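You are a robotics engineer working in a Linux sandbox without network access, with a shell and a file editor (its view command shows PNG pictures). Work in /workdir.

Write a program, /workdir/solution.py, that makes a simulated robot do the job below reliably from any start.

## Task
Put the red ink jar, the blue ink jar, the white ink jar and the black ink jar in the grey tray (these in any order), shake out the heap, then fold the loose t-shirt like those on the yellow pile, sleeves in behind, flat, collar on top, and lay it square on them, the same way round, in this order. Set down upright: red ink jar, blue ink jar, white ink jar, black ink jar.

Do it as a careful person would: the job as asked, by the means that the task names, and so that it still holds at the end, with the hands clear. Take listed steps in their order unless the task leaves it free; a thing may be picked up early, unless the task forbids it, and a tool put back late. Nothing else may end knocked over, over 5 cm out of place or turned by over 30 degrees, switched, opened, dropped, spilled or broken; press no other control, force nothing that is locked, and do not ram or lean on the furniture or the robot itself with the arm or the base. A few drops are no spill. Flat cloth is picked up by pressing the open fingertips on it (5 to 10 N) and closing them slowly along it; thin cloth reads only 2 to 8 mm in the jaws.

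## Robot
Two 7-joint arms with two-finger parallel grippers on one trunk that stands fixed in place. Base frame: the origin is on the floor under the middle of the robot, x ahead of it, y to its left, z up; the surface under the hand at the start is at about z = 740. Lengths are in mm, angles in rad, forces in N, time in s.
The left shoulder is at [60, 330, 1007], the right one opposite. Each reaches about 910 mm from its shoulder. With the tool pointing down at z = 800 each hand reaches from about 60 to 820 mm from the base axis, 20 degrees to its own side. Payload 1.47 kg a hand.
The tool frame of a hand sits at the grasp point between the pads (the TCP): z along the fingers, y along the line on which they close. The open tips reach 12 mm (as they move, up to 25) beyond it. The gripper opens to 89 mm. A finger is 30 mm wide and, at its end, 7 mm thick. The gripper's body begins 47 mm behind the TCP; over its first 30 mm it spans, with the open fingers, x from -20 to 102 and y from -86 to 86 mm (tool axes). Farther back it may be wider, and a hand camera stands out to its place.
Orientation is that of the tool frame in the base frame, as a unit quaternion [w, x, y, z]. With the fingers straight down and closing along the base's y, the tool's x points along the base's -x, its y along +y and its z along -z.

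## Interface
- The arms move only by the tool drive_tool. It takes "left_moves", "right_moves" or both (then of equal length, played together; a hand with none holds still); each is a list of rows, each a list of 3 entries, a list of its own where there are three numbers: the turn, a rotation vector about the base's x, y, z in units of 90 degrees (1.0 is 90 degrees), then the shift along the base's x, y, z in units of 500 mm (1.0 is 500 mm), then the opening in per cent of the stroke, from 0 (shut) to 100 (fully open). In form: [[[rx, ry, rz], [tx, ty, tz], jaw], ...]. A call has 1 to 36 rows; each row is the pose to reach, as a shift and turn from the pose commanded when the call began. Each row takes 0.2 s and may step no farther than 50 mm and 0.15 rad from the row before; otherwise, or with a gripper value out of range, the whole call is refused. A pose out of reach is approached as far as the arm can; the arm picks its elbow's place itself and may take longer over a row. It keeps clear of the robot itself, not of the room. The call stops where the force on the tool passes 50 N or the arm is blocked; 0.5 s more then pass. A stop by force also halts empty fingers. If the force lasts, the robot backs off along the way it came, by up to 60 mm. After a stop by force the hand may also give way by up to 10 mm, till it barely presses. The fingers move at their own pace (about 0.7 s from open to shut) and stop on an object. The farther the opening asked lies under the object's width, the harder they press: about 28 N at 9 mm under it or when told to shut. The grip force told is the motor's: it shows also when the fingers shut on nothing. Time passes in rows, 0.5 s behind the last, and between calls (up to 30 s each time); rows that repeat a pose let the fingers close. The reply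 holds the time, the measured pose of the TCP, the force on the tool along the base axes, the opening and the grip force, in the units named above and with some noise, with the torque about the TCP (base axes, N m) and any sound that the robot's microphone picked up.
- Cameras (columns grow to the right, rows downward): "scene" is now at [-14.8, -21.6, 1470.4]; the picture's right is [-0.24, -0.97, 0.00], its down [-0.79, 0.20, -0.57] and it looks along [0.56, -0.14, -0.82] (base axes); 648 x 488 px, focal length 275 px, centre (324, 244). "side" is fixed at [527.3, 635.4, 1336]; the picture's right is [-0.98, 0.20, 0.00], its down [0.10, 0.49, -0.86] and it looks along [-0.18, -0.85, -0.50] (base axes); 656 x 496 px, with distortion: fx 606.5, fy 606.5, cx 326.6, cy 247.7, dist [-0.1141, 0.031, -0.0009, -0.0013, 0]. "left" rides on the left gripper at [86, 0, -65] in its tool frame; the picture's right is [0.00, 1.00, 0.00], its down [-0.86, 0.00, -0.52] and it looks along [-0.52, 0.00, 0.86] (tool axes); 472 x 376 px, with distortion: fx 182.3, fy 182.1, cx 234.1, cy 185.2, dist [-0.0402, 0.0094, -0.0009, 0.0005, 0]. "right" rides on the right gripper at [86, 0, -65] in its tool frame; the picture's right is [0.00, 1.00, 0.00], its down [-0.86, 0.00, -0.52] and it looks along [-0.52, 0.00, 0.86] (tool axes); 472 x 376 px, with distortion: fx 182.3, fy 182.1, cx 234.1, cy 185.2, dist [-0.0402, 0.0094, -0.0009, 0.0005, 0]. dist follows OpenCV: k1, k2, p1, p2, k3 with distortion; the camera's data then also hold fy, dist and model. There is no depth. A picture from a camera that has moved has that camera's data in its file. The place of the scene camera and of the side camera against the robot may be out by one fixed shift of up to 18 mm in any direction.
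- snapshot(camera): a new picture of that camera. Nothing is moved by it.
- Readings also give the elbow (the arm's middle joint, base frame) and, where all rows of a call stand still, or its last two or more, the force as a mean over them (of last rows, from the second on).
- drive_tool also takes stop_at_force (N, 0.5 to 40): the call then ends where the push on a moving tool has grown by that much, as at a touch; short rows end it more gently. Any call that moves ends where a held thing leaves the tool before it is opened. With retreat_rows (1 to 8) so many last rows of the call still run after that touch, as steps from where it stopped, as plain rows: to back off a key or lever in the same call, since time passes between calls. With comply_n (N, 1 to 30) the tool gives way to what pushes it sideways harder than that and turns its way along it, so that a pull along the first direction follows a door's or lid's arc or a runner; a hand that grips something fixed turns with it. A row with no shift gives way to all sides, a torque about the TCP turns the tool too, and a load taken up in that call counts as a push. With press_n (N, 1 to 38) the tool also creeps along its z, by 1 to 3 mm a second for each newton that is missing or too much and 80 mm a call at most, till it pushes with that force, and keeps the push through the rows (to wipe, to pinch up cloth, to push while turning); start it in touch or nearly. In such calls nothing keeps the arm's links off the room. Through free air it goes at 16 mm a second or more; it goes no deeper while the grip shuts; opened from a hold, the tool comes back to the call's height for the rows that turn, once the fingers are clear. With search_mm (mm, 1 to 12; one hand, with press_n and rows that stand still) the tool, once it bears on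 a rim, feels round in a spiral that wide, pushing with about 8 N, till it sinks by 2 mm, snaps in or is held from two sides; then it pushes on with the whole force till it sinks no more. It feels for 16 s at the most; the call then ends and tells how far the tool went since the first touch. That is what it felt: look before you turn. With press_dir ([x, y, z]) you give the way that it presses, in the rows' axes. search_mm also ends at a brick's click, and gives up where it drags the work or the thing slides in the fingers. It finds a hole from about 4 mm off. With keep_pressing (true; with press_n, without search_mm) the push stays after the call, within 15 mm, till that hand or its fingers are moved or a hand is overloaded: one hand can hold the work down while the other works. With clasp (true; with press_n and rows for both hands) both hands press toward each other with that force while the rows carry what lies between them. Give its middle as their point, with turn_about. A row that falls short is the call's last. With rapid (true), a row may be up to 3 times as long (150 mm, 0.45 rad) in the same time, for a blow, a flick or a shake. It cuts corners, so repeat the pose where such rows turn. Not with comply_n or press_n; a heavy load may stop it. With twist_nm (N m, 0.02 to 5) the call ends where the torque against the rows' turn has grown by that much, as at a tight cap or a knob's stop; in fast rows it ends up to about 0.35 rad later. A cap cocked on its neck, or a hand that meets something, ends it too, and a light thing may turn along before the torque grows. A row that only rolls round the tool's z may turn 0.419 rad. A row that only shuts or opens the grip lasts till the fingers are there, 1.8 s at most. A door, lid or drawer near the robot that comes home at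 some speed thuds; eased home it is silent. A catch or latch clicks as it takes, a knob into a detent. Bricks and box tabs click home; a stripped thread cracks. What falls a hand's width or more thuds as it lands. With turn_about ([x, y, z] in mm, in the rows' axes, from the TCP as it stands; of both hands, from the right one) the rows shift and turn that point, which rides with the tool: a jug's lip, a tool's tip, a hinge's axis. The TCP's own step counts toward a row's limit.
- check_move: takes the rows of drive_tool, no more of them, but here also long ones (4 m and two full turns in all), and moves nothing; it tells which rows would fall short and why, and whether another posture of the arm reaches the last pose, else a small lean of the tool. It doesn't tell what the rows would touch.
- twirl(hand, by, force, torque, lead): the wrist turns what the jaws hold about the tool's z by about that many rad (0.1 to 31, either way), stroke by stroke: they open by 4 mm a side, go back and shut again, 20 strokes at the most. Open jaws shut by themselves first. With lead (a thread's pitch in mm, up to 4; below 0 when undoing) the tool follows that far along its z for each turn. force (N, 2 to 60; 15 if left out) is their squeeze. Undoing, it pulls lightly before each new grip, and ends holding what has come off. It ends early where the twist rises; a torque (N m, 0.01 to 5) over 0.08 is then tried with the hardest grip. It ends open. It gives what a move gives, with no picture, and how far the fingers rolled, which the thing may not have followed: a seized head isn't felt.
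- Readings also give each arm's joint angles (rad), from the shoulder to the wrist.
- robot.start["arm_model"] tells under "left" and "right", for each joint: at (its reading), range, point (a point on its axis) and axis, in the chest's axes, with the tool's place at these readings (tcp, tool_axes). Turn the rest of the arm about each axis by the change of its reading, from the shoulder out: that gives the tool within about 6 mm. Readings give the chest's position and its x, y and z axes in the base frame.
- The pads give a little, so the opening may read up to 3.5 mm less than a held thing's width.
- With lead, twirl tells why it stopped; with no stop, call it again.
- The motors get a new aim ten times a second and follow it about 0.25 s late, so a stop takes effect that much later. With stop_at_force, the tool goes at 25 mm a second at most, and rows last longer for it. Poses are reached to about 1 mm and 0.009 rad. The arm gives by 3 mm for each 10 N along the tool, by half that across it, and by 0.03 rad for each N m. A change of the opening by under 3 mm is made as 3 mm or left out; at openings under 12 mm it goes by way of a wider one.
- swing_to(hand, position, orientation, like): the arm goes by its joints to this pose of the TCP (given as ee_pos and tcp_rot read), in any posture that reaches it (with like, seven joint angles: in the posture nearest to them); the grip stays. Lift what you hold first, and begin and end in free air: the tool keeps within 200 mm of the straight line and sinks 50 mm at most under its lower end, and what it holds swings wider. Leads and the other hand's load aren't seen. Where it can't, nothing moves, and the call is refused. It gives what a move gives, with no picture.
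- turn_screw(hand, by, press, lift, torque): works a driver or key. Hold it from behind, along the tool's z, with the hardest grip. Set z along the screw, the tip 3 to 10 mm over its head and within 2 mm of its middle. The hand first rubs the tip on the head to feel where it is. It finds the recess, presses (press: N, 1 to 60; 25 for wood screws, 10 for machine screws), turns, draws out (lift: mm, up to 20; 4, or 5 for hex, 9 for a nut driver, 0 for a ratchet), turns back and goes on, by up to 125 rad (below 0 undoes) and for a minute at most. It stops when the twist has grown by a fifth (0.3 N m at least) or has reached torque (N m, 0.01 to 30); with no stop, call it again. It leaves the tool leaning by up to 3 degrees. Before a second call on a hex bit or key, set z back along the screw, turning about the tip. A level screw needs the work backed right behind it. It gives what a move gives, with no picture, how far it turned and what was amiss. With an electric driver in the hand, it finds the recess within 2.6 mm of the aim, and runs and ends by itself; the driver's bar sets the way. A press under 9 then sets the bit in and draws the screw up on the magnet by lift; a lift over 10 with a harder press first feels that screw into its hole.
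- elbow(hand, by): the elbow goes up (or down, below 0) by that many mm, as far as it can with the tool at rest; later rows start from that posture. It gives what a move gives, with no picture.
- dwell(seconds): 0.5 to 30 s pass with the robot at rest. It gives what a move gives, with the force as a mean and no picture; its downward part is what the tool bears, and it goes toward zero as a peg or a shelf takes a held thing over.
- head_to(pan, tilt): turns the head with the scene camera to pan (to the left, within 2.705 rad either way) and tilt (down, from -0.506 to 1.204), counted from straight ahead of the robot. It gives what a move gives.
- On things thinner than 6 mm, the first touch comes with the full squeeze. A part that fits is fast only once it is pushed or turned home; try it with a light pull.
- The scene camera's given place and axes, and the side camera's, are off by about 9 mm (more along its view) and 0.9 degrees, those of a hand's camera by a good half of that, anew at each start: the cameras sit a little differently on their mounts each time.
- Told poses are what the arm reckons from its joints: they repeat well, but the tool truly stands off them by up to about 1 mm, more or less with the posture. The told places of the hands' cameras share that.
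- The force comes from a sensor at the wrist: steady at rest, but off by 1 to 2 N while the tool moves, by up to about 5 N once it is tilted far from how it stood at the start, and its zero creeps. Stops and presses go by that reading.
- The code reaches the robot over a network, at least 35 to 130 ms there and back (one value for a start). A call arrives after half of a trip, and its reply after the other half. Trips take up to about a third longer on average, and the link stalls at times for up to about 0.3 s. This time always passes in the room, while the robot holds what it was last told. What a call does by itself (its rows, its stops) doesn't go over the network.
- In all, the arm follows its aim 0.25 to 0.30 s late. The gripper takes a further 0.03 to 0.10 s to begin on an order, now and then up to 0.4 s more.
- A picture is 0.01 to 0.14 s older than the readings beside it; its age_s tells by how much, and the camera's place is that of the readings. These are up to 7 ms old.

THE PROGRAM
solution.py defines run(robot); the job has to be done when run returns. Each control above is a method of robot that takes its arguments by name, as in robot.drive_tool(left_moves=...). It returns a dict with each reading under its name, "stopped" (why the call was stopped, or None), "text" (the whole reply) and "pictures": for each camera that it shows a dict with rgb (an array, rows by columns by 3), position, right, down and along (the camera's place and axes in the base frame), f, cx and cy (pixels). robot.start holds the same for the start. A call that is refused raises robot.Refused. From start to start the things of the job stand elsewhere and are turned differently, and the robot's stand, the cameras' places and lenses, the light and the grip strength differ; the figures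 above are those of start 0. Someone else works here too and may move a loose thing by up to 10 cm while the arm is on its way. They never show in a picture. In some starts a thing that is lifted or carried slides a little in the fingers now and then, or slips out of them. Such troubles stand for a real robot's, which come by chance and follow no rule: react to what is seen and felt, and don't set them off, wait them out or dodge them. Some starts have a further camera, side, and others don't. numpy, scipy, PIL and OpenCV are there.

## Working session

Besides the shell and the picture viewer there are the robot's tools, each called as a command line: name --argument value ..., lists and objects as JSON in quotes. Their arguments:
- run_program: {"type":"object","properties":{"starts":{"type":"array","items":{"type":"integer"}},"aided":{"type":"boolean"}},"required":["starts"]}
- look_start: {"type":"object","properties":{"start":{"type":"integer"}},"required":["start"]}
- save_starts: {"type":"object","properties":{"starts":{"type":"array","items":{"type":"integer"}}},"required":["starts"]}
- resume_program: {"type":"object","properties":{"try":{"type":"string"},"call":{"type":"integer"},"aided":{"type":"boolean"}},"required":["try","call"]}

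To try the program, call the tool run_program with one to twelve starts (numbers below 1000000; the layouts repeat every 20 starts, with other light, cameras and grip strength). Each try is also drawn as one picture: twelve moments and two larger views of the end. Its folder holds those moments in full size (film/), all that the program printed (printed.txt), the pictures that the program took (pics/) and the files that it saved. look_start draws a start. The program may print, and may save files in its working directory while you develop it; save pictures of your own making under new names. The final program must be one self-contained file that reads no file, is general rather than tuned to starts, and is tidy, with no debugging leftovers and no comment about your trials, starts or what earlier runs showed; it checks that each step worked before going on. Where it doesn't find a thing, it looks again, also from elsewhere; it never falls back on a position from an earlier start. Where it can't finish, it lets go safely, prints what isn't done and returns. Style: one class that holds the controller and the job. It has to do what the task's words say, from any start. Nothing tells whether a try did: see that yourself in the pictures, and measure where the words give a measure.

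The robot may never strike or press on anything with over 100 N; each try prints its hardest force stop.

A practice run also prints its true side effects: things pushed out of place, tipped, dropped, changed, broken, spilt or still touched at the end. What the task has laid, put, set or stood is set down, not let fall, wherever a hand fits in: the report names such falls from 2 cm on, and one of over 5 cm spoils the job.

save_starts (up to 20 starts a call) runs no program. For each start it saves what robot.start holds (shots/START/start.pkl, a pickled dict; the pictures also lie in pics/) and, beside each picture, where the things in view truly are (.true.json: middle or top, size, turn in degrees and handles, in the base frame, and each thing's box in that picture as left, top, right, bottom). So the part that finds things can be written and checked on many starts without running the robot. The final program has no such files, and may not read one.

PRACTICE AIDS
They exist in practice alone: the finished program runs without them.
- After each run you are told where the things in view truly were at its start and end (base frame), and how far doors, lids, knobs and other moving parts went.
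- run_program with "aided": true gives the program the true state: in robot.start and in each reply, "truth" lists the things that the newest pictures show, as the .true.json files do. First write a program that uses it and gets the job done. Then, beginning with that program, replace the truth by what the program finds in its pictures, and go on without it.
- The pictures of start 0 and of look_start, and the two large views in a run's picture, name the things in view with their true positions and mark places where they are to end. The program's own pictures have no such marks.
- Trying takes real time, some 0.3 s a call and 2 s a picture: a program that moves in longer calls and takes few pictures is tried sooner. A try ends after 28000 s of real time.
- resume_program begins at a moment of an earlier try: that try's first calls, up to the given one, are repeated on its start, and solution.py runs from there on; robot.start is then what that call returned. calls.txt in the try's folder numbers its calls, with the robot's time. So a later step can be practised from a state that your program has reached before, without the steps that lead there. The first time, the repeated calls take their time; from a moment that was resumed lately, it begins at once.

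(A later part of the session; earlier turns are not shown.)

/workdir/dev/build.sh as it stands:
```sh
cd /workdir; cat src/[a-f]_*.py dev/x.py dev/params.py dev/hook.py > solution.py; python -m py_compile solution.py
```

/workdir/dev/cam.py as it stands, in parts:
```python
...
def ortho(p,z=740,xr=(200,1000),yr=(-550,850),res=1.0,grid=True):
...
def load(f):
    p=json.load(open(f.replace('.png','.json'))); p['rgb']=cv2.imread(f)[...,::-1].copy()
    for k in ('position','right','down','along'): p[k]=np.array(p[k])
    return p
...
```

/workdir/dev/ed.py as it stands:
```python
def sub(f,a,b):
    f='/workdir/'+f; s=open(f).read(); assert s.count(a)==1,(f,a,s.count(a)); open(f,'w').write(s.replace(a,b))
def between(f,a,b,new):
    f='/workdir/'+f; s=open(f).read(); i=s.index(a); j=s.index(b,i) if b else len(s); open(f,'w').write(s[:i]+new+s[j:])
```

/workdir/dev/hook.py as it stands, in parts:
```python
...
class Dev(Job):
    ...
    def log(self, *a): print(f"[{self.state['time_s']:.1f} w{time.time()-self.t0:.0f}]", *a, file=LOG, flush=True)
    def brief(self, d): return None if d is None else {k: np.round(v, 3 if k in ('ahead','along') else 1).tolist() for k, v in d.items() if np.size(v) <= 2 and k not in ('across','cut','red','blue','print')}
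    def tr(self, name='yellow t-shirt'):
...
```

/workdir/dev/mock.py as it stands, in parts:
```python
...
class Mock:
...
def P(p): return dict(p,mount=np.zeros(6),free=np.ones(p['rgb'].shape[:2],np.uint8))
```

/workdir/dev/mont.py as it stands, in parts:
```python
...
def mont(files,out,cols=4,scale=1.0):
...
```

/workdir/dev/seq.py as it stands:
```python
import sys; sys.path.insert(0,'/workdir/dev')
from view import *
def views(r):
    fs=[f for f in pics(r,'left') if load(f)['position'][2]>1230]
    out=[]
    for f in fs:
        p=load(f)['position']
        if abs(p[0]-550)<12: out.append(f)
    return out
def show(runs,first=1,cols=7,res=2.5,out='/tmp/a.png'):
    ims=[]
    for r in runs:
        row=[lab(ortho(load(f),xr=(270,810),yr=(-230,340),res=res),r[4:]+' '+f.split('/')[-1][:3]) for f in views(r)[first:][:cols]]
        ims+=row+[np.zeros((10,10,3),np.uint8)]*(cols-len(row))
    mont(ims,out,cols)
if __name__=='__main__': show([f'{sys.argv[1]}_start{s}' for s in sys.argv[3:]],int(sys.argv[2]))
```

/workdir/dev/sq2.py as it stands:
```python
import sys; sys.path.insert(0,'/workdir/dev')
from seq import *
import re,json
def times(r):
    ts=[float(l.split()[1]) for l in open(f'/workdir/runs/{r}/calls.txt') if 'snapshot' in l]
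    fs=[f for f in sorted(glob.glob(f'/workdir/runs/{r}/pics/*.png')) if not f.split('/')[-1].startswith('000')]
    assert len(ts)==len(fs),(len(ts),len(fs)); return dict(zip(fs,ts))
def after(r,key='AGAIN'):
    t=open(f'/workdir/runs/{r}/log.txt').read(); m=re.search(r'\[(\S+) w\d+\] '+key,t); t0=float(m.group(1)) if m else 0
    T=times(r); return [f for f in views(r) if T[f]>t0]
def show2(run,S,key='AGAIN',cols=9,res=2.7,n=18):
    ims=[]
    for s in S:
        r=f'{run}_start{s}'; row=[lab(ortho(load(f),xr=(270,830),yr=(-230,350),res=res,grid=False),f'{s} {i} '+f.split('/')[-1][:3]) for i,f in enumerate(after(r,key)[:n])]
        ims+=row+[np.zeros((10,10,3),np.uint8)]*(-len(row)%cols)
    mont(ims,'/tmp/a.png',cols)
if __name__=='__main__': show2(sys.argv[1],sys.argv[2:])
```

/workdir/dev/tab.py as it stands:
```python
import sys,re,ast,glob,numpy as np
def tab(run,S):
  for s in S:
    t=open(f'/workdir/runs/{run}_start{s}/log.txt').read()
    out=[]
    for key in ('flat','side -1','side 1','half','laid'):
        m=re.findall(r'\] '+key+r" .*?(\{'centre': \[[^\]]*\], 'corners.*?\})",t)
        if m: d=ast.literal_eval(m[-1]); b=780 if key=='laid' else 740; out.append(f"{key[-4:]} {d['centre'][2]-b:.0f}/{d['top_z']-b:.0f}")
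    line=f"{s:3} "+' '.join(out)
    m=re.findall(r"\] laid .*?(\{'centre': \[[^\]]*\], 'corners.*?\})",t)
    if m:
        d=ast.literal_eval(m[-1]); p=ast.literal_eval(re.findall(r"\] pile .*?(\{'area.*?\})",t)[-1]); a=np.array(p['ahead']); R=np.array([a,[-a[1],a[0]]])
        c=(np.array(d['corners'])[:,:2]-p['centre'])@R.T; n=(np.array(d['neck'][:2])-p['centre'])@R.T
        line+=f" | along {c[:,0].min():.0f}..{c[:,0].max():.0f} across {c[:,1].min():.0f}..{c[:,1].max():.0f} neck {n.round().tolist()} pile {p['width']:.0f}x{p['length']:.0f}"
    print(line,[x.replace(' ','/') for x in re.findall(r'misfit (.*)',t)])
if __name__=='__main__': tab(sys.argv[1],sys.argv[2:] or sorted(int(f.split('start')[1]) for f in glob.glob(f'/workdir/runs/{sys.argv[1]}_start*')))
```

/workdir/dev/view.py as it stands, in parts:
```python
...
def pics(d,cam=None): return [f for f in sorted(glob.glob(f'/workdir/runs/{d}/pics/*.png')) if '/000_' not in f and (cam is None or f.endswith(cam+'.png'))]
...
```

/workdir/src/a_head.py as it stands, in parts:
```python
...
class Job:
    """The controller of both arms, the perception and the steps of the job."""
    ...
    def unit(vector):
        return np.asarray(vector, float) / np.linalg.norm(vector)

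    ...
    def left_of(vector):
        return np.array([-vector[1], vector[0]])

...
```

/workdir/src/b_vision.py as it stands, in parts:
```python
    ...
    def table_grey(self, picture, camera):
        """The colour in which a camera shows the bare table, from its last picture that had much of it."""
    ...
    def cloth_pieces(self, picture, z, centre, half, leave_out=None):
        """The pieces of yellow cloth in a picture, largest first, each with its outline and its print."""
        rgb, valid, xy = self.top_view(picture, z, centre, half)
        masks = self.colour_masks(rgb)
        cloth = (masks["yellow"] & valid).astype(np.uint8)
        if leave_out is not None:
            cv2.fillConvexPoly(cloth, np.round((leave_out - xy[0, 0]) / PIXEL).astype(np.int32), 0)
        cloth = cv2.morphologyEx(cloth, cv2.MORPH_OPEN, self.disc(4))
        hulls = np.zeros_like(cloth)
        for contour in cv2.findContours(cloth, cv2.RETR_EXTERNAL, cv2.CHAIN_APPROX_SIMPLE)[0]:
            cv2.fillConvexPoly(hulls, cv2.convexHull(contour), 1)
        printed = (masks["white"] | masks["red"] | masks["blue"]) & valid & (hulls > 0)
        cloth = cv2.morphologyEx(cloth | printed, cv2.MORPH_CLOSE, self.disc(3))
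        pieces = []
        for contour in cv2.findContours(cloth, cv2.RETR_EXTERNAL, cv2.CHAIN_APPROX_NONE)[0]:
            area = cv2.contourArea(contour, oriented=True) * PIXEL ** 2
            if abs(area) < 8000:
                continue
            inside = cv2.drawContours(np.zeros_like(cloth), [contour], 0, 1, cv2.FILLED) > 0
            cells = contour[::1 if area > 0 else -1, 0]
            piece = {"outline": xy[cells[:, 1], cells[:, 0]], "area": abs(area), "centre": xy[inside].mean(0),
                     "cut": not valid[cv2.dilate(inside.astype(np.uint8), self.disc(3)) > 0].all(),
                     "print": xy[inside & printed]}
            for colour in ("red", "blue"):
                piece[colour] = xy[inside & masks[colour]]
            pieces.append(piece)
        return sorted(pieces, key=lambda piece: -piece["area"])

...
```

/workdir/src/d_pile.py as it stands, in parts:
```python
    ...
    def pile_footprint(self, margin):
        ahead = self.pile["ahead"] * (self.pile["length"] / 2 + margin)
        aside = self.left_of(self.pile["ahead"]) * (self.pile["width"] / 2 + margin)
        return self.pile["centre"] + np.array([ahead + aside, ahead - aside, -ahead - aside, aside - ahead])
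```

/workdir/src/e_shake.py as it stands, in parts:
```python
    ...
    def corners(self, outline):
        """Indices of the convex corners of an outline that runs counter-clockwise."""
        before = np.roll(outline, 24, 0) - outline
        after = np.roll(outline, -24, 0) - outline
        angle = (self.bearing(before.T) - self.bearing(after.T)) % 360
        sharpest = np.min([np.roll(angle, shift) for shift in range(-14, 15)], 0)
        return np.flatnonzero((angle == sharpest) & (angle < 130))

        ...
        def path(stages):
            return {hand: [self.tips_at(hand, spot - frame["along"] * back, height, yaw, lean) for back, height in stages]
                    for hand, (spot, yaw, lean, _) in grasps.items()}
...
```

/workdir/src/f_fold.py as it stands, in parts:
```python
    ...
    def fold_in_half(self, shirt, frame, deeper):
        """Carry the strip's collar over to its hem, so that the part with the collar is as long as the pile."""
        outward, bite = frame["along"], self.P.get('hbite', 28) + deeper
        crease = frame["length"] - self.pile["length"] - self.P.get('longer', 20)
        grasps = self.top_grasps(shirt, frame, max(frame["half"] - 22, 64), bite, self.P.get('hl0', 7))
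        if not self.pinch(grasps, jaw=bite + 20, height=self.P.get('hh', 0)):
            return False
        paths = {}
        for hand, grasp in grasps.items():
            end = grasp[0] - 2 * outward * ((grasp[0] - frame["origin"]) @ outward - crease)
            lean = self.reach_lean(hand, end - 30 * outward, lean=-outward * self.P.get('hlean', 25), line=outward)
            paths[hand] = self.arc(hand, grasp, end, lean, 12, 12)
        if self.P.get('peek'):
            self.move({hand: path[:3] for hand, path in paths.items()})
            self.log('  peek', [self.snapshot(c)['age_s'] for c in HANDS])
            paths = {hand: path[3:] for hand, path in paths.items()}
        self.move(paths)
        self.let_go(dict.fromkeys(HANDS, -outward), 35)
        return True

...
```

View /tmp/b.png

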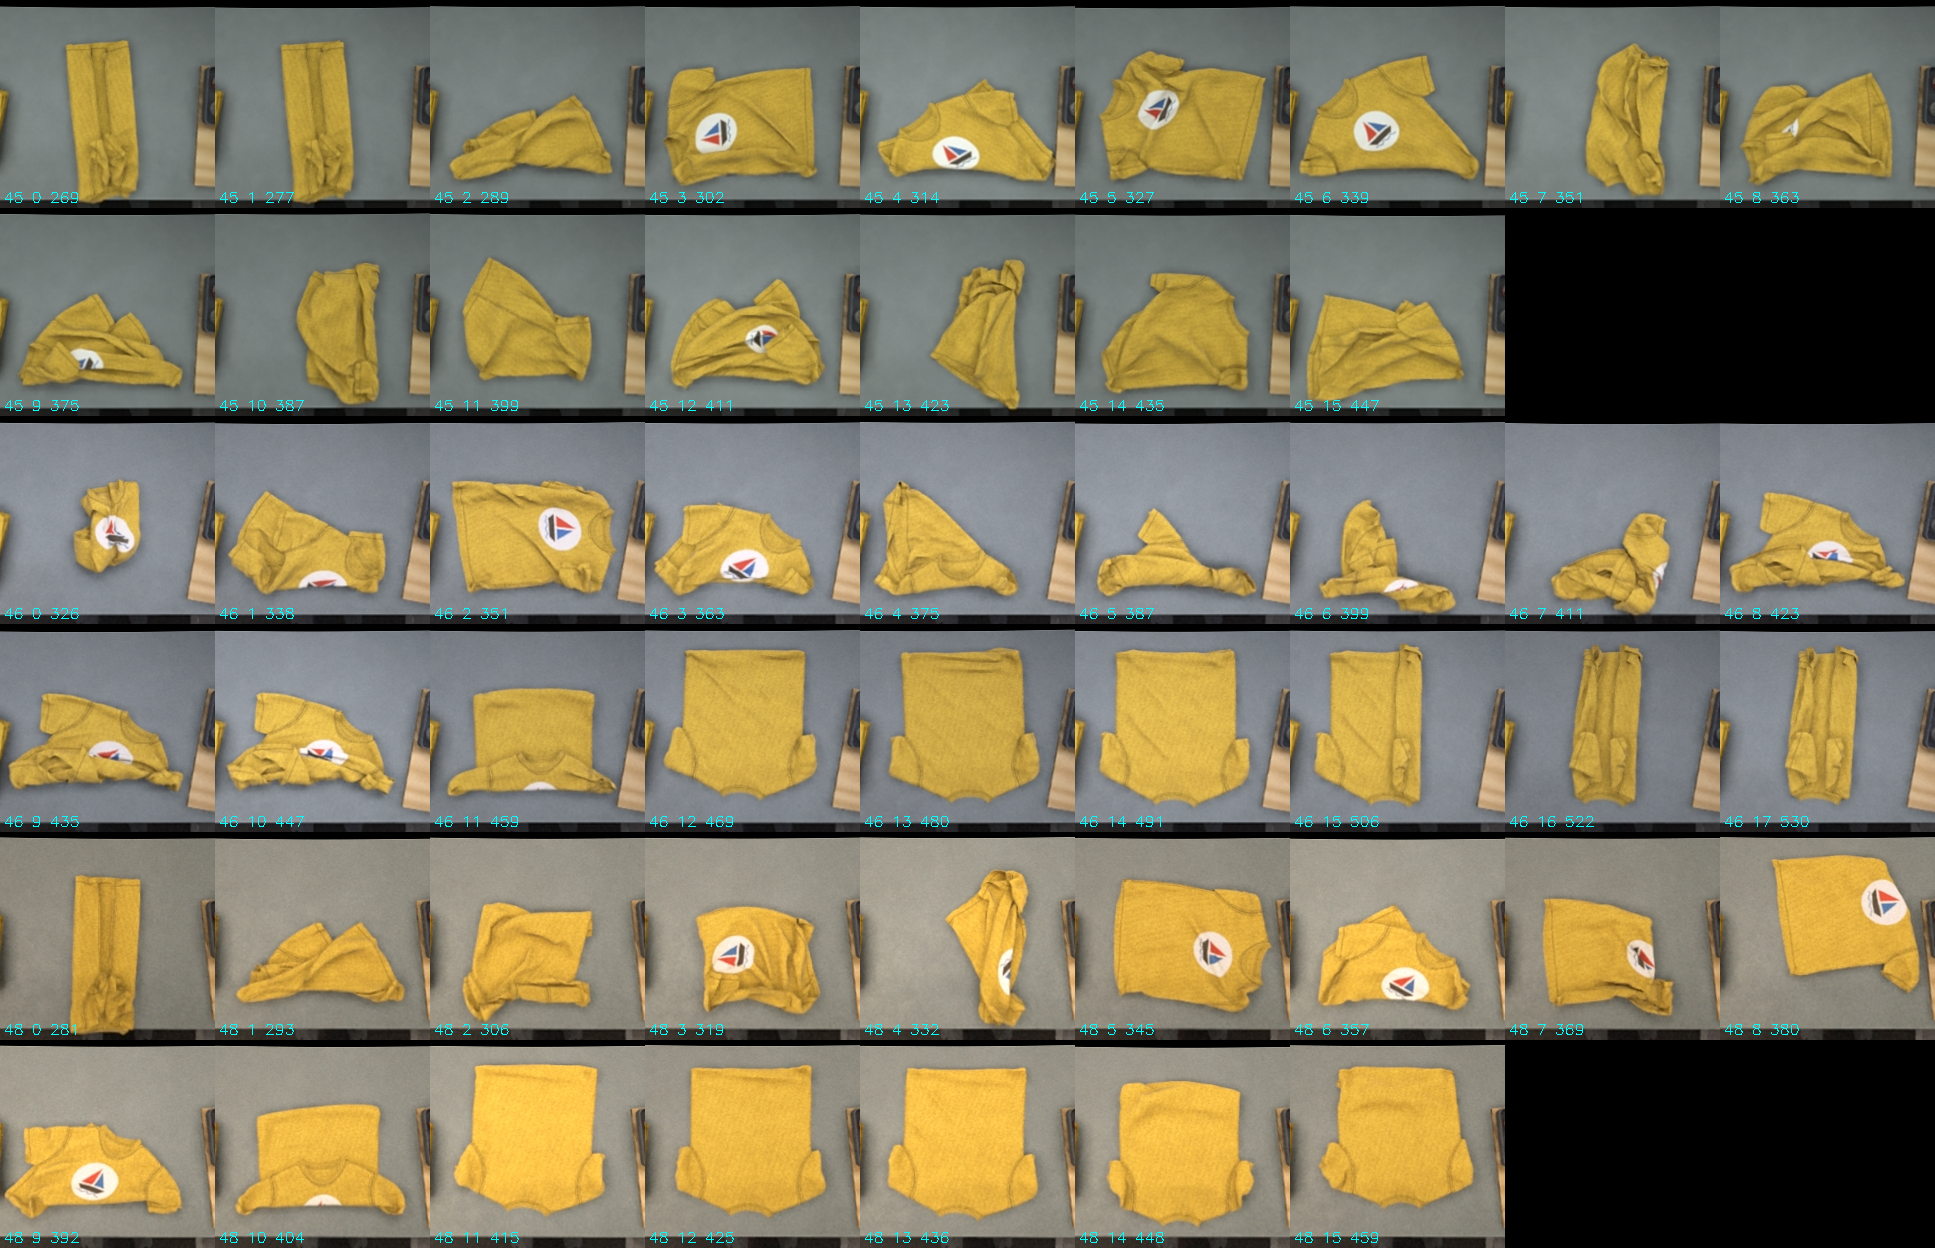

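View /tmp/a.png

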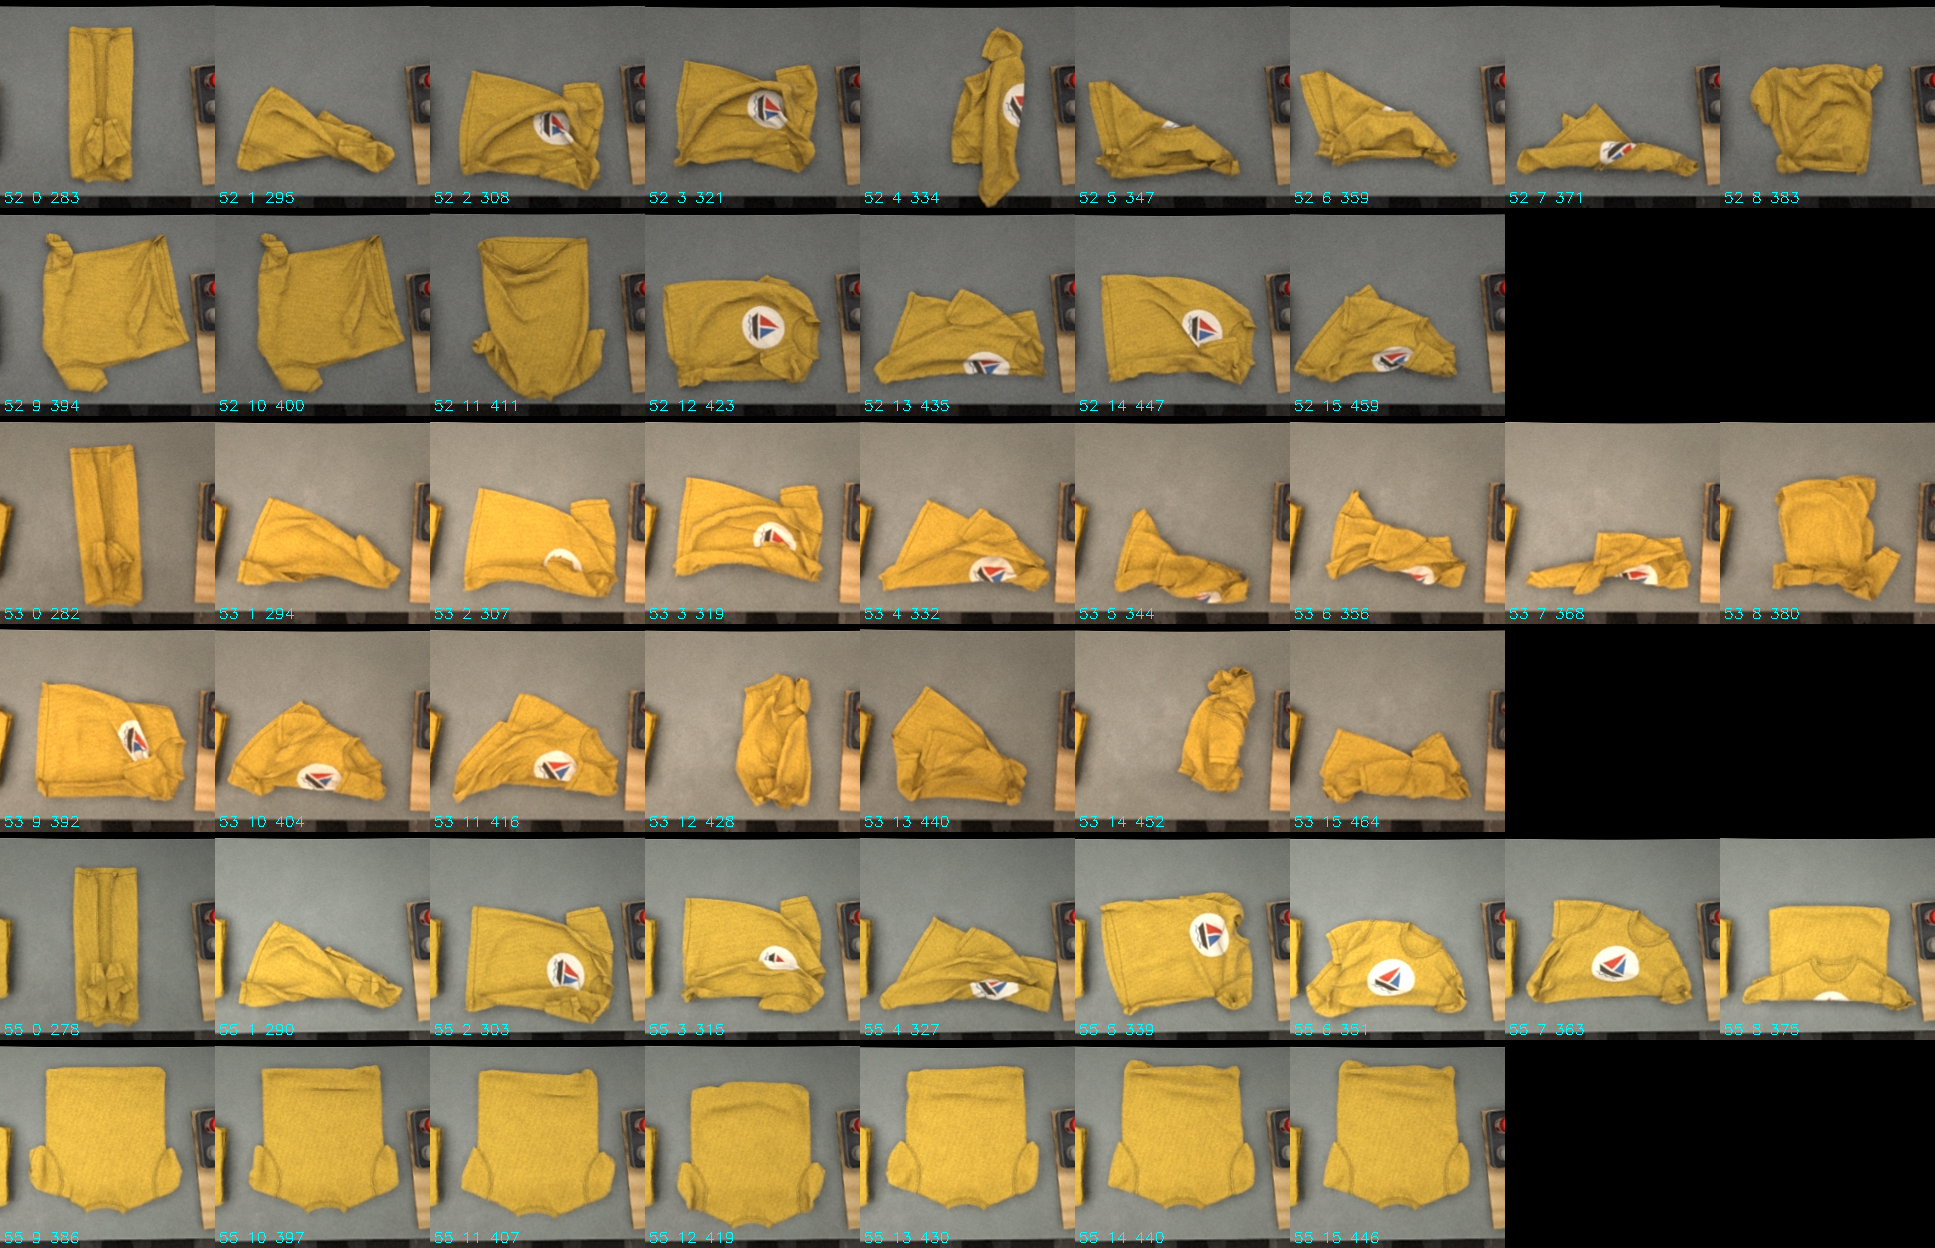

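```bash
cd /workdir && cat dev/t_hem2.py | head -30; cat dev/view.py; cat > dev/hemset.py <<'E'
"""labelled views of the loose shirt"""
import sys; sys.path.insert(0,'/workdir/dev')
from sq2 import *
import ast,pickle
from mock import *
def build(runs):
    D=[]
    for r in runs:
        t=open(f'/workdir/runs/{r}/log.txt').read(); T=times(r); V=views(r)
        m=re.findall(r"\] pile .*?(\{'area.*?\})",t)
        if not m: continue
        J=solution.Job(Mock(0)); J.pile={k:np.array(v) for k,v in ast.literal_eval(m[-1]).items()}; lane=float(re.findall(r'\] lane (\S+)',t)[0])
        mount=np.array([float(x) for x in re.search(r"pile True \[(.*?)\]",t).group(1).split()])
        for tt,tr in re.findall(r"\[(\S+) w\d+\]   hem .*?(\{'centre': \[[^\]]*\], 'corners.*?\})",t):
            f=[f for f in V if T[f]<=float(tt)+0.2][-1]; p=P(load(f)); p['mount']=mount; p['grey']=J.table_grey(p,'left')
            D.append(dict(run=r,f=f,t=float(tt),truth=ast.literal_eval(tr),lane=lane,grey=p['grey'],mount=mount,foot=J.pile_footprint(12)))
    return D
def piece(J,d):
    p=P(load(d['f'])); p['mount']=d['mount']; p['grey']=d['grey']
    return J.cloth_pieces(p,742.5,np.array([550,d['lane']]),420,d['foot'])[0]
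if __name__=='__main__':
    D=build([x.split('/')[-1] for n in sys.argv[1:] for x in sorted(glob.glob(f'/workdir/runs/{n}_start*'))]); pickle.dump(D,open('/tmp/hemset.pkl','wb')); print(len(D))
E
python - <<'E'
import sys; sys.path.insert(0,'dev')
from ed import *
sub('src/b_vision.py','''                     "print": xy[inside & printed]}''','''                     "print": xy[inside & printed], "shade": (np.log(rgb[..., :2].sum(-1) + 0.1), xy[0, 0])}''')
sub('src/f_fold.py',"self.P.get('hl0', 7)","self.P.get('hl0', 0)")
sub('src/f_fold.py',"self.P.get('hh', 0)","self.P.get('hh', 1)")
sub('dev/hook.py',"if np.size(v) <= 2 and k not in ('across','cut','red','blue','print')}","if k not in ('across','cut','red','blue','print','shade') and np.size(v) <= 2}")
E
sh dev/build.sh; python dev/hemset.py 012 013 015
```

```text
import sys; sys.path.insert(0,'/workdir/dev')
from mock import *
import pickle
S=pickle.load(open('/tmp/shirts.pkl','rb')); J=solution.Job(Mock(0))
def draw(f,s,hems,res=3.4):
    xr=(250,830); yr=(-250,360); im=ortho(load(f),xr=xr,yr=yr,res=res,grid=False)
    for h,c in zip(hems,((0,0,255),(255,0,0))):
        if h is not None:
            q=[(int((yr[1]-p[1])/res),int((xr[1]-p[0])/res)) for p in h]; cv2.line(im,*q,c,2 if c[2] else 1)
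    h=[h for h in hems if h is not None]
    cv2.putText(im,f.split('/')[-3].replace('start','')+' '+f.split('/')[-1][:3]+(' %d'%np.linalg.norm(h[-1][0]-h[-1][1]) if h else ''),(2,12),0,0.4,(255,255,0),1)
    return im
if __name__=='__main__':
    ims=[]; L=[]
    for f,s in S:
        if s['area']<50000: continue
        h=J.find_hem(s)
        if h is not None: L.append(np.linalg.norm(h[0]-h[1]))
        box=cv2.minAreaRect(np.float32(s['outline']))[1]
        if min(box)<290 : continue
        if h is None and abs(min(box)-300)<25 and max(box)>400 and s['area']>95000: continue
        if h is None or not 305<L[-1]<328: ims.append(draw(f,s,[h]))
    print(np.histogram(L,np.arange(280,355,5)),len(ims)); mont(ims[:66],'/tmp/a.png',11)
import sys,glob,numpy as np,cv2
sys.path.insert(0,'/workdir/dev')
from cam import *; from mont import mont
def pics(d,cam=None): return [f for f in sorted(glob.glob(f'/workdir/runs/{d}/pics/*.png')) if '/000_' not in f and (cam is None or f.endswith(cam+'.png'))]
def lab(im,t): cv2.putText(im,t,(3,im.shape[0]-6),0,0.5,(255,255,0),1); return im
def crop(f,x0,x1,y0,y1,s=1): return lab(cv2.resize(cv2.imread(f)[y0:y1,x0:x1],None,fx=s,fy=s,interpolation=cv2.INTER_CUBIC),f.split('runs/')[1].replace('pics/',''))
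def orth(f,**k): return lab(ortho(load(f),**k),f.split('runs/')[1].replace('pics/',''))Traceback (most recent call last):
  File "/workdir/dev/hemset.py", line 22, in <module>
    D=build([x.split('/')[-1] for n in sys.argv[1:] for x in sorted(glob.glob(f'/workdir/runs/{n}_start*'))]); pickle.dump(D,open('/tmp/hemset.pkl','wb')); print(len(D))
  File "/workdir/dev/hemset.py", line 15, in build
    f=[f for f in V if T[f]<=float(tt)+0.2][-1]; p=P(load(f)); p['mount']=mount; p['grey']=J.table_grey(p,'left')
      ~~~~~~~~~~~~~~~~~~~~~~~~~~~~~~~~~~~~~^^^^
IndexError: list index out of range
```

```bash
cd /workdir && python - <<'E'
import sys; sys.path.insert(0,'dev')
from ed import *
sub('dev/hemset.py',"f=[f for f in V if T[f]<=float(tt)+0.2][-1];","f=[f for f in pics(r,'left') if T[f]<=float(tt)+0.5][-1];")
E
python dev/hemset.py 012 013 015 && cat > dev/t_st.py <<'E'
import sys; sys.path.insert(0,'/workdir/dev')
from hemset import *
from scipy.ndimage import map_coordinates
D=pickle.load(open('/tmp/hemset.pkl','rb')); J=solution.Job(Mock(0))
C=[]
for n,d in enumerate(D):
    s=piece(J,d); o=s['outline']; cs=J.corners(o); H=np.array(d['truth']['own_corners'])[:2,:2]; sh,org=s['shade']
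    for a in cs:
        R=np.roll(o,-a,0)
        for b in (cs-a)%len(o):
            ch=R[b]-R[0]; L=np.linalg.norm(ch)
            if not 200<L<345: continue
            inw=J.left_of(ch/L); bow=np.abs((R[:b]-R[0])@inw).max()
            if bow>45: continue
            E=R[b//8:b-b//8]; depth=np.arange(0,30,1.0)
            q=(E[:,None]+depth[:,None]*inw-org)/1.5; V=map_coordinates(sh,[q[...,1],q[...,0]],order=1)
            sk=[np.degrees(np.arccos(np.clip(J.unit(x)@inw,-1,1))) for x in (R[-40]-R[0],R[(b+40)%len(R)]-R[b])]
            e=min(np.linalg.norm(H-[R[0],R[b]],axis=1).max(),np.linalg.norm(H[::-1]-[R[0],R[b]],axis=1).max())
            C.append(dict(n=n,L=L,bow=bow,sk=sk,w=np.linalg.norm(R[-40]-R[(b+40)%len(R)]),V=V,e=e,ends=(R[0],R[b])))
pickle.dump(C,open('/tmp/hemc.pkl','wb'))
np.set_printoptions(linewidth=200,precision=0,suppress=True)
print(len(C),sum(c['e']<40 for c in C))
for c in [c for c in C if c['e']<25][::14]: print(D[c['n']]['run'][-7:],int(c['L']),(100*(c['V'].mean(0)-c['V'][:,20:].mean()))[1:24])
E
python dev/t_st.py
```

```text
338
902 213
_start0 311 [ -3.  -2.  -1.  -1.  -1.  -1.  -2.  -3.  -5.  -7.  -9. -11. -10.  -9.  -6.  -4.  -2.  -1.  -0.  -0.  -0.  -0.  -0.]
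_start3 304 [-6. -4. -3. -3. -3. -3. -4. -5. -6. -7. -7. -7. -6. -5. -4. -3. -2. -1. -0. -0.  0.  0.  0.]
_start8 309 [ -5.  -4.  -4.  -4.  -4.  -5.  -6.  -8. -11. -13. -16. -18. -17. -15. -12. -10.  -8.  -6.  -5.  -4.  -3.  -2.  -1.]
start23 307 [-5. -3. -3. -3. -4. -5. -6. -6. -7. -7. -7. -7. -6. -5. -3. -3. -2. -2. -2. -1. -1. -1. -0.]
start27 312 [ -6.  -5.  -4.  -4.  -5.  -6.  -8. -10. -12. -12. -11. -10.  -8.  -6.  -4.  -3.  -2.  -2.  -2.  -1.  -1.  -0.  -0.]
start31 307 [ -6.  -4.  -2.  -2.  -2.  -2.  -3.  -4.  -6.  -8.  -9. -10.  -9.  -7.  -5.  -3.  -2.  -1.  -1.  -0.  -0.  -0.  -0.]
start38 309 [ -2.  -1.  -1.  -1.  -1.  -1.  -2.  -3.  -5.  -8. -11. -12. -11.  -8.  -5.  -3.  -1.  -0.   0.   0.   0.   0.   0.]
start42 310 [ -2.  -1.  -1.  -1.  -1.  -1.  -1.  -2.  -4.  -7.  -9. -11. -10.  -8.  -5.  -3.  -1.  -1.  -0.  -0.   0.   0.   0.]
start45 282 [-2. -1.  0.  1.  1.  1.  0. -1. -2. -3. -4. -5. -4. -4. -2. -1. -1. -0. -0.  0.  0.  0.  0.]
start49 291 [-6. -4. -3. -1. -0.  1.  2.  2.  3.  3.  3.  4.  3.  3.  3.  2.  2.  1.  1.  1.  0.  0.  0.]
start53 291 [ 2.  2.  3.  3.  3.  3.  4.  5.  5.  5.  5.  5.  4.  3.  2.  1.  0. -0. -0. -1. -1. -0. -0.]
start59 287 [-4. -1.  1.  3.  4.  5.  6.  6.  6.  5.  5.  5.  5.  4.  4.  3.  3.  3.  2.  2.  1.  1.  0.]
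```

```bash
cd /workdir && cat > dev/t_st2.py <<'E'
import pickle,numpy as np
C=pickle.load(open('/tmp/hemc.pkl','rb')); D=pickle.load(open('/tmp/hemset.pkl','rb'))
def dip(V,k=4):
    o=[]
    for S in np.array_split(V,k):
        m=S.mean(0); d=np.arange(9,16); o.append((np.minimum(m[d-6],m[d+6])-m[d]).max())
    return np.median(o)
def dip2(V,k=4):
    o=[]
    for S in np.array_split(V,k):
        m=S.mean(0); d=np.arange(9,16); o.append(((m[d-6]+m[d+6])/2-m[d]).max())
    return np.median(o)
if __name__=='__main__':
  for f in (dip,dip2):
    for c in C: c['s']=100*f(c['V'])
    bins=[-99,0,1,1.5,2,2.5,3,4,5,7,99]; print(bins)
    for nm,g in (('true',lambda c:c['e']<35),('mid',lambda c:35<=c['e']<80),('false',lambda c:c['e']>=80),('false,good shape',lambda c:c['e']>=80 and c['bow']<28 and c['L']>240)):
        print(nm,np.histogram([c['s'] for c in C if g(c)],bins)[0])
E
python dev/t_st2.py; cat > dev/t_st3.py <<'E'
import sys; sys.path.insert(0,'/workdir/dev')
from t_st2 import *
from view import *
for c in C: c['s']=100*dip(c['V'])
def draw(c,res=3.6):
    d=D[c['n']]; xr=(270,830); yr=(-230,350); im=ortho(load(d['f']),xr=xr,yr=yr,res=res,grid=False); px=lambda p:(int((yr[1]-p[1])/res),int((xr[1]-p[0])/res))
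    for p in c['ends']: cv2.circle(im,px(p),3,(0,0,255),-1)
    for p in d['truth']['own_corners'][:2]: cv2.circle(im,px(p),4,(255,0,0),1)
    cv2.putText(im,f"{d['run'][-2:]} L{c['L']:.0f} s{c['s']:.1f} b{c['bow']:.0f} k{max(c['sk']):.0f}",(1,11),0,0.36,(255,255,255),1); return im
old=lambda c:280<c['L']<338 and max(c['bow']/28,max(c['sk'])/35,abs(c['w']-309)/40)<1
S=[c for c in C if c['s']>2 and c['L']>225 and c['bow']<35 and not any(old(x) for x in C if x['n']==c['n'])]
S.sort(key=lambda c:-c['L']); print(len(S)); mont([draw(c) for c in S[:72]],'/tmp/a.png',12)
E
python dev/t_st3.py
```

```text
[-99, 0, 1, 1.5, 2, 2.5, 3, 4, 5, 7, 99]
true [39  7  6  4  2  3  6 11 33 88]
mid [31  5  2  0  2  1  7  4  4  5]
false [464 134  11   4   5   3   7   1  12   1]
false,good shape [126  39   1   1   4   1   0   0   1   0]
[-99, 0, 1, 1.5, 2, 2.5, 3, 4, 5, 7, 99]
true [ 21  10   8   2   4   5   8  10  31 100]
mid [11 19  5  0  2  1  2  1  7 13]
false [180 307  63  24  14  12  13   7  12  10]
false,good shape [43 90 21  9  2  1  2  1  3  1]
39
```

View /tmp/a.png

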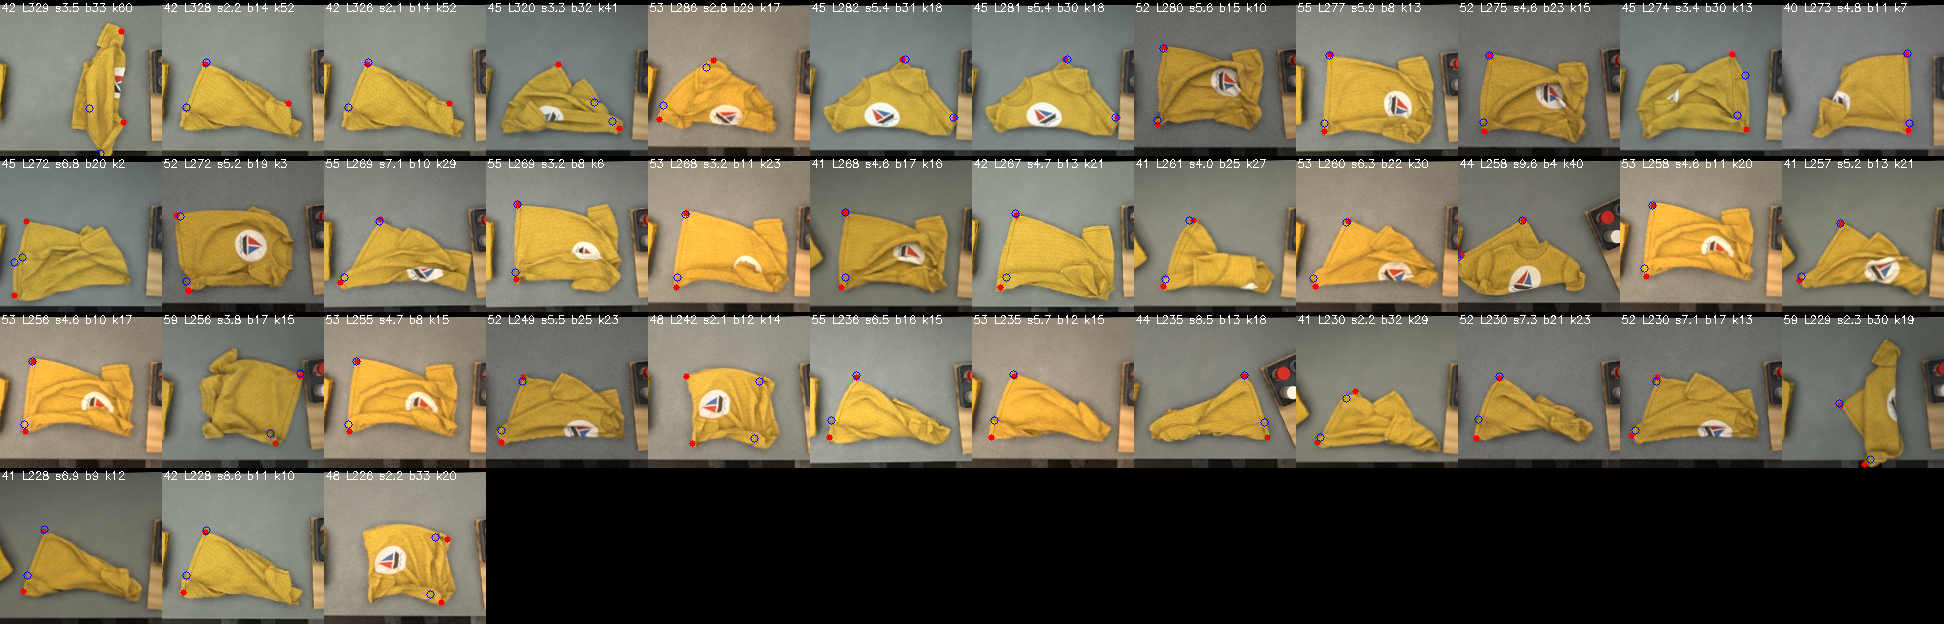

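```bash
cd /workdir && cat dev/lg.py; python dev/lg.py 015_start40 383 460 "pinch|stretch|set_down|let_go" 175 | head -30; grep -h "pinch<take_edge SHORT" runs/015_start*/log.txt | sed -e 's/ E\[[^]]*\]//g' -e 's/ J\[[^]]*\]//g' -e 's/ F\[[^]]*\]//g' -e 's/time_s.*//' | cut -c20-260
```

```text
import sys,re
def show(run,a,b,pat='.',w=170,drop=r' E\[[^\]]*\]| J\[[^\]]*\]| g[\d.]+'):
    on=False
    for l in open(f'/workdir/runs/{run}/log.txt'):
        l=l.rstrip()
        if re.search(a,l): on=True
        if on and re.search(pat,l):
            m=re.sub(r" w\d+\]","]",l).replace("'","").replace(', ',',').replace('np.float64','')
            m=re.sub(r'\.0(?=[\],} ])','',m); m=re.sub(r' +',' ',m); m=re.sub(drop,'',m); m=m.replace('the force on the tool changed by as much as was asked','touch').replace('; the commanded pose is now the measured one','')
            print(m[:w])
        if on and re.search(b,l): break
if __name__=='__main__':
    a=sys.argv; show(a[1],a[2],a[3],a[4] if len(a)>4 else '.',int(a[5]) if len(a)>5 else 170)
[388.9] pinch<take_off_pile ok | L [508,425,823,180,0,0] F[0,0.3,-0.1] o49.6
[391.3] pinch<take_off_pile ok | L [511,426,816,180,1,0] F[0,0,8.7] o7.1
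[398.5] set_down<take_off_pile ok | L [541,28,791,180,0,0] F[0.3,0.1,0.4] o6.5
[400.1] let_go<set_down ok | L [540,29,855,180,0,0] F[-0.1,0.3,-0.5] o29.6
[405.7] pinch<take_edge ok | L [452,57,784,255,0,0] F[-0.2,0.7,4.2] o45.6 | R [644,6,784,254,0,0] F[-0.5,0.4,-0.9] o44.9
[408] pinch<take_edge ok | L [473,51,772,255,0,0] F[-1.6,0.8,6.8] o28.6 | R [623,11,772,254,0,0] F[0.7,0.5,4.9] o6.5
[410.2] let_go<pinch ok | L [472,52,833,254,0,0] F[-0.1,0.1,-0.5] o29.6 | R [620,10,831,254,0,0] F[0.3,0.2,0.2] o30.3
[420.4] pinch<take_edge ok | L [642,35,787,95,0,0] F[1,-0.4,1.3] o45.2 | R [455,24,783,95,0,0] F[0.6,0.2,2.1] o44.9
inch<take_edge SHORT | L [406, 127, 782, 239, 0, 0] o45.6 g0.0 want [406, 127, 780, 239, 0, 0] | R [753, -82, 796, 239, 7, 10] o44.5 g0.4 want [747, -85, 782, 239, 6, 9]  
inch<take_edge SHORT | L [413, 82, 780, 250, -1, 1] o45.2 g0.0 want [412, 79, 780, 250, 0, 0] | R [724, -43, 773, 250, 3, 10] o44.8 g0.0 want [727, -43, 782, 250, 4, 10] stopped in row 5 (right hand): the force on the tool passed its limit a
inch<take_edge SHORT | L [504, 249, 834, 178, 0, 0] o35.9 g0.0 want [503, 249, 778, 178, 0, 0] | R [659, 156, 865, 178, 26, -1] o36.6 g0.1 want [699, 241, 781, 178, 32, -1]  
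inch<take_edge SHORT | L [471, 248, 833, 178, 0, 0] o36.3 g0.0 want [471, 247, 778, 178, 0, 0] | R [690, 165, 862, 179, 27, -1] o35.9 g0.0 want [730, 240, 781, 178, 32, -1]  
inch<take_edge SHORT | L [494, 290, 781, 215, 0, 0] o45.5 g0.1 want [493, 289, 780, 215, 0, 0] | R [741, -57, 795, 215, 6, 4] o44.8 g0.1 want [736, -60, 781, 215, 5, 3]  
inch<take_edge SHORT | L [306, 124, 780, 256, 0, 0] o44.9 g0.0 want [307, 123, 780, 255, 0, 0] | R [712, 17, 794, 255, 4, 14] o45.2 g0.4 want [708, 13, 782, 255, 4, 14]  
inch<take_edge SHORT | L [701, -102, 841, 193, 26, 5] o36.0 g0.0 want [698, -103, 781, 193, 25, 6] | R [512, -165, 848, 190, -1, 0] o34.4 g0.1 want [514, -147, 778, 193, 0, 0]  
inch<take_edge SHORT | L [775, 196, 840, 265, -2, -31] o36.0 g0.2 want [778, 197, 781, 266, -2, -32] | R [759, -88, 838, 266, 2, 24] o35.7 g0.2 want [759, -88, 782, 266, 2, 24]  
inch<take_edge SHORT | L [500, 210, 834, 180, 0, 0] o36.5 g0.1 want [499, 210, 778, 180, 0, 0] | R [653, 125, 867, 180, 26, 0] o36.9 g0.1 want [694, 210, 781, 180, 32, 0]  
inch<take_edge SHORT | L [468, 210, 834, 180, 0, 0] o35.3 g0.1 want [468, 210, 778, 180, 0, 0] | R [700, 164, 854, 180, 29, 0] o34.6 g0.0 want [725, 208, 781, 180, 32, 0]  
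```

```bash
cd /workdir && python - <<'E'
import sys; sys.path.insert(0,'dev')
from ed import *
sub('dev/tab.py',"def tab(run,S):\n  for s in S:\n    t=open(f'/workdir/runs/{run}_start{s}/log.txt').read()\n","def tab(run,S):\n  for s in S:\n   T=open(f'/workdir/runs/{run}_start{s}/log.txt').read()\n   for t in T.split('] AGAIN'):\n")
sub('dev/tab.py',"""re.findall(r"\\] pile .*?(\\{'area.*?\\})",t)""","""re.findall(r"\\] pile .*?(\\{'area.*?\\})",T)""")
sub('dev/tab.py',"    print(line,","    if len(out)>1: print(line,")
E
python dev/tab.py 015; python - <<'E'
import sys; sys.path.insert(0,'/workdir/dev')
from sq2 import *
ims=[]
for s in (40,41,44,45,48,49,53,55, 42,46,52,59):
    r=f'015_start{s}'; t=open(f'/workdir/runs/{r}/log.txt').read(); T=times(r); lane=float(re.findall(r'\] lane (\S+)',t)[0])
    t1=float(re.findall(r'\[(\S+) w\d+\] side 1',t)[0]); f=[f for f in views(r) if T[f]<=t1+.3][-1]
    ims.append(lab(ortho(load(f),z=748,xr=(300,790),yr=(lane-115,lane+115),res=1.45,grid=False),str(s)))
for s in (40,49,46,59):
    r=f'015_start{s}'; t=open(f'/workdir/runs/{r}/log.txt').read(); T=times(r); lane=float(re.findall(r'\] lane (\S+)',t)[0]); p=ast.literal_eval(re.findall(r"\] pile .*?(\{'area.*?\})",t)[-1]) if 0 else None
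    import ast; p=ast.literal_eval(re.findall(r"\] pile .*?(\{'area.*?\})",t)[-1])
    t1=float(re.findall(r'\[(\S+) w\d+\] half',t)[0]); f=[f for f in views(r) if T[f]<=t1+.3][-1]
    a=ortho(load(f),z=760,xr=(550,795),yr=(lane-115,lane+115),res=1.45,grid=False)
    t1=float(re.findall(r'\[(\S+) w\d+\] laid',t)[0]); f=[f for f in pics(r,'left') if T[f]<=t1+.3][-1]; c=p['centre']
    b=ortho(load(f),z=797,xr=(c[0]-122,c[0]+123),yr=(c[1]-115,c[1]+115),res=1.45,grid=False)
    ims.append(np.vstack([a,b])); f=[f for f in pics(r,'right') if T[f]>t1][0]; ims.append(cv2.resize(cv2.imread(f)[40:190,150:300],(158,158),interpolation=cv2.INTER_CUBIC))
mont(ims,'/tmp/a.png',12)
E
```

```text
 40 flat 4/32 e -1 6/43 de 1 8/44 half 15/41 laid 15/36 | along -104..102 across -101..89 neck [109.0, -13.0] pile 177x211 ['3/162/215/1.02/-35/-1/-45/0', '7/179/217/1.16/-39/-2/-45/1', '7/180/219/1.13/-39/-1/-45/1']
 41 flat 5/36 e -1 6/34 de 1 8/35 []
 42 flat 4/25 e -1 6/33 de 1 8/36 []
 42 flat 6/35 e -1 7/32 de 1 9/45 half 15/44 laid 17/41 | along -93..114 across -88..92 neck [117.0, -2.0] pile 177x212 ['5/170/212/1.01/-24/8/-45/1', '5/180/217/1.12/-30/3/-45/1']
 44 flat 4/33 e -1 6/35 de 1 8/37 []
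 45 flat 5/33 e -1 6/43 de 1 8/38 []
 46 flat 4/19 e -1 6/37 de 1 8/33 half 15/37 laid 16/37 | along -98..104 across -90..94 neck [111.0, 2.0] pile 177x212 ['3/170/212/1.03/-37/1/-46/1', '6/181/214/1.14/-43/-4/-46/1', '6/181/213/1.08/-43/-4/-46/1']
 46 flat 5/28 e -1 7/35 de 1 10/44 []
 48 flat 5/33 e -1 6/36 de 1 8/42 []
 49 flat 5/33 e -1 6/43 de 1 8/42 half 15/38 laid 17/40 | along -96..102 across -88..83 neck [104.0, -6.0] pile 176x211 ['3/167/211/1.04/-38/2/-46/1', '6/174/211/1.11/-45/1/-46/0']
 49 flat 5/28 e -1 7/34 de 1 8/42 half 14/39 laid 17/40 | along -94..112 across -91..85 neck [111.0, -1.0] pile 176x211 ['6/165/216/0.98/-30/8/-46/0', '5/181/212/1.11/-33/6/-45/1']
 52 flat 4/27 e -1 6/32 de 1 8/41 []
 53 flat 4/32 e -1 6/47 de 1 9/47 []
 55 flat 4/31 e -1 6/42 de 1 8/32 []
 59 flat 4/26 e -1 6/33 de 1 8/46 half 15/44 laid 16/36 | along -96..109 across -86..92 neck [112.0, 1.0] pile 177x212 ['3/171/213/1.0/-47/2/-46/1', '3/183/210/1.14/-44/-3/-46/1', '5/181/210/1.1/-43/-3/-46/1']
 59 flat 6/33 e -1 8/33 de 1 9/39 half 15/62 laid 20/49 | along -88..97 across -89..97 neck [118.0, -5.0] pile 177x212 ['10/182/202/0.77/-28/28/-46/1', '9/201/205/0.88/-38/20/-46/0']
```

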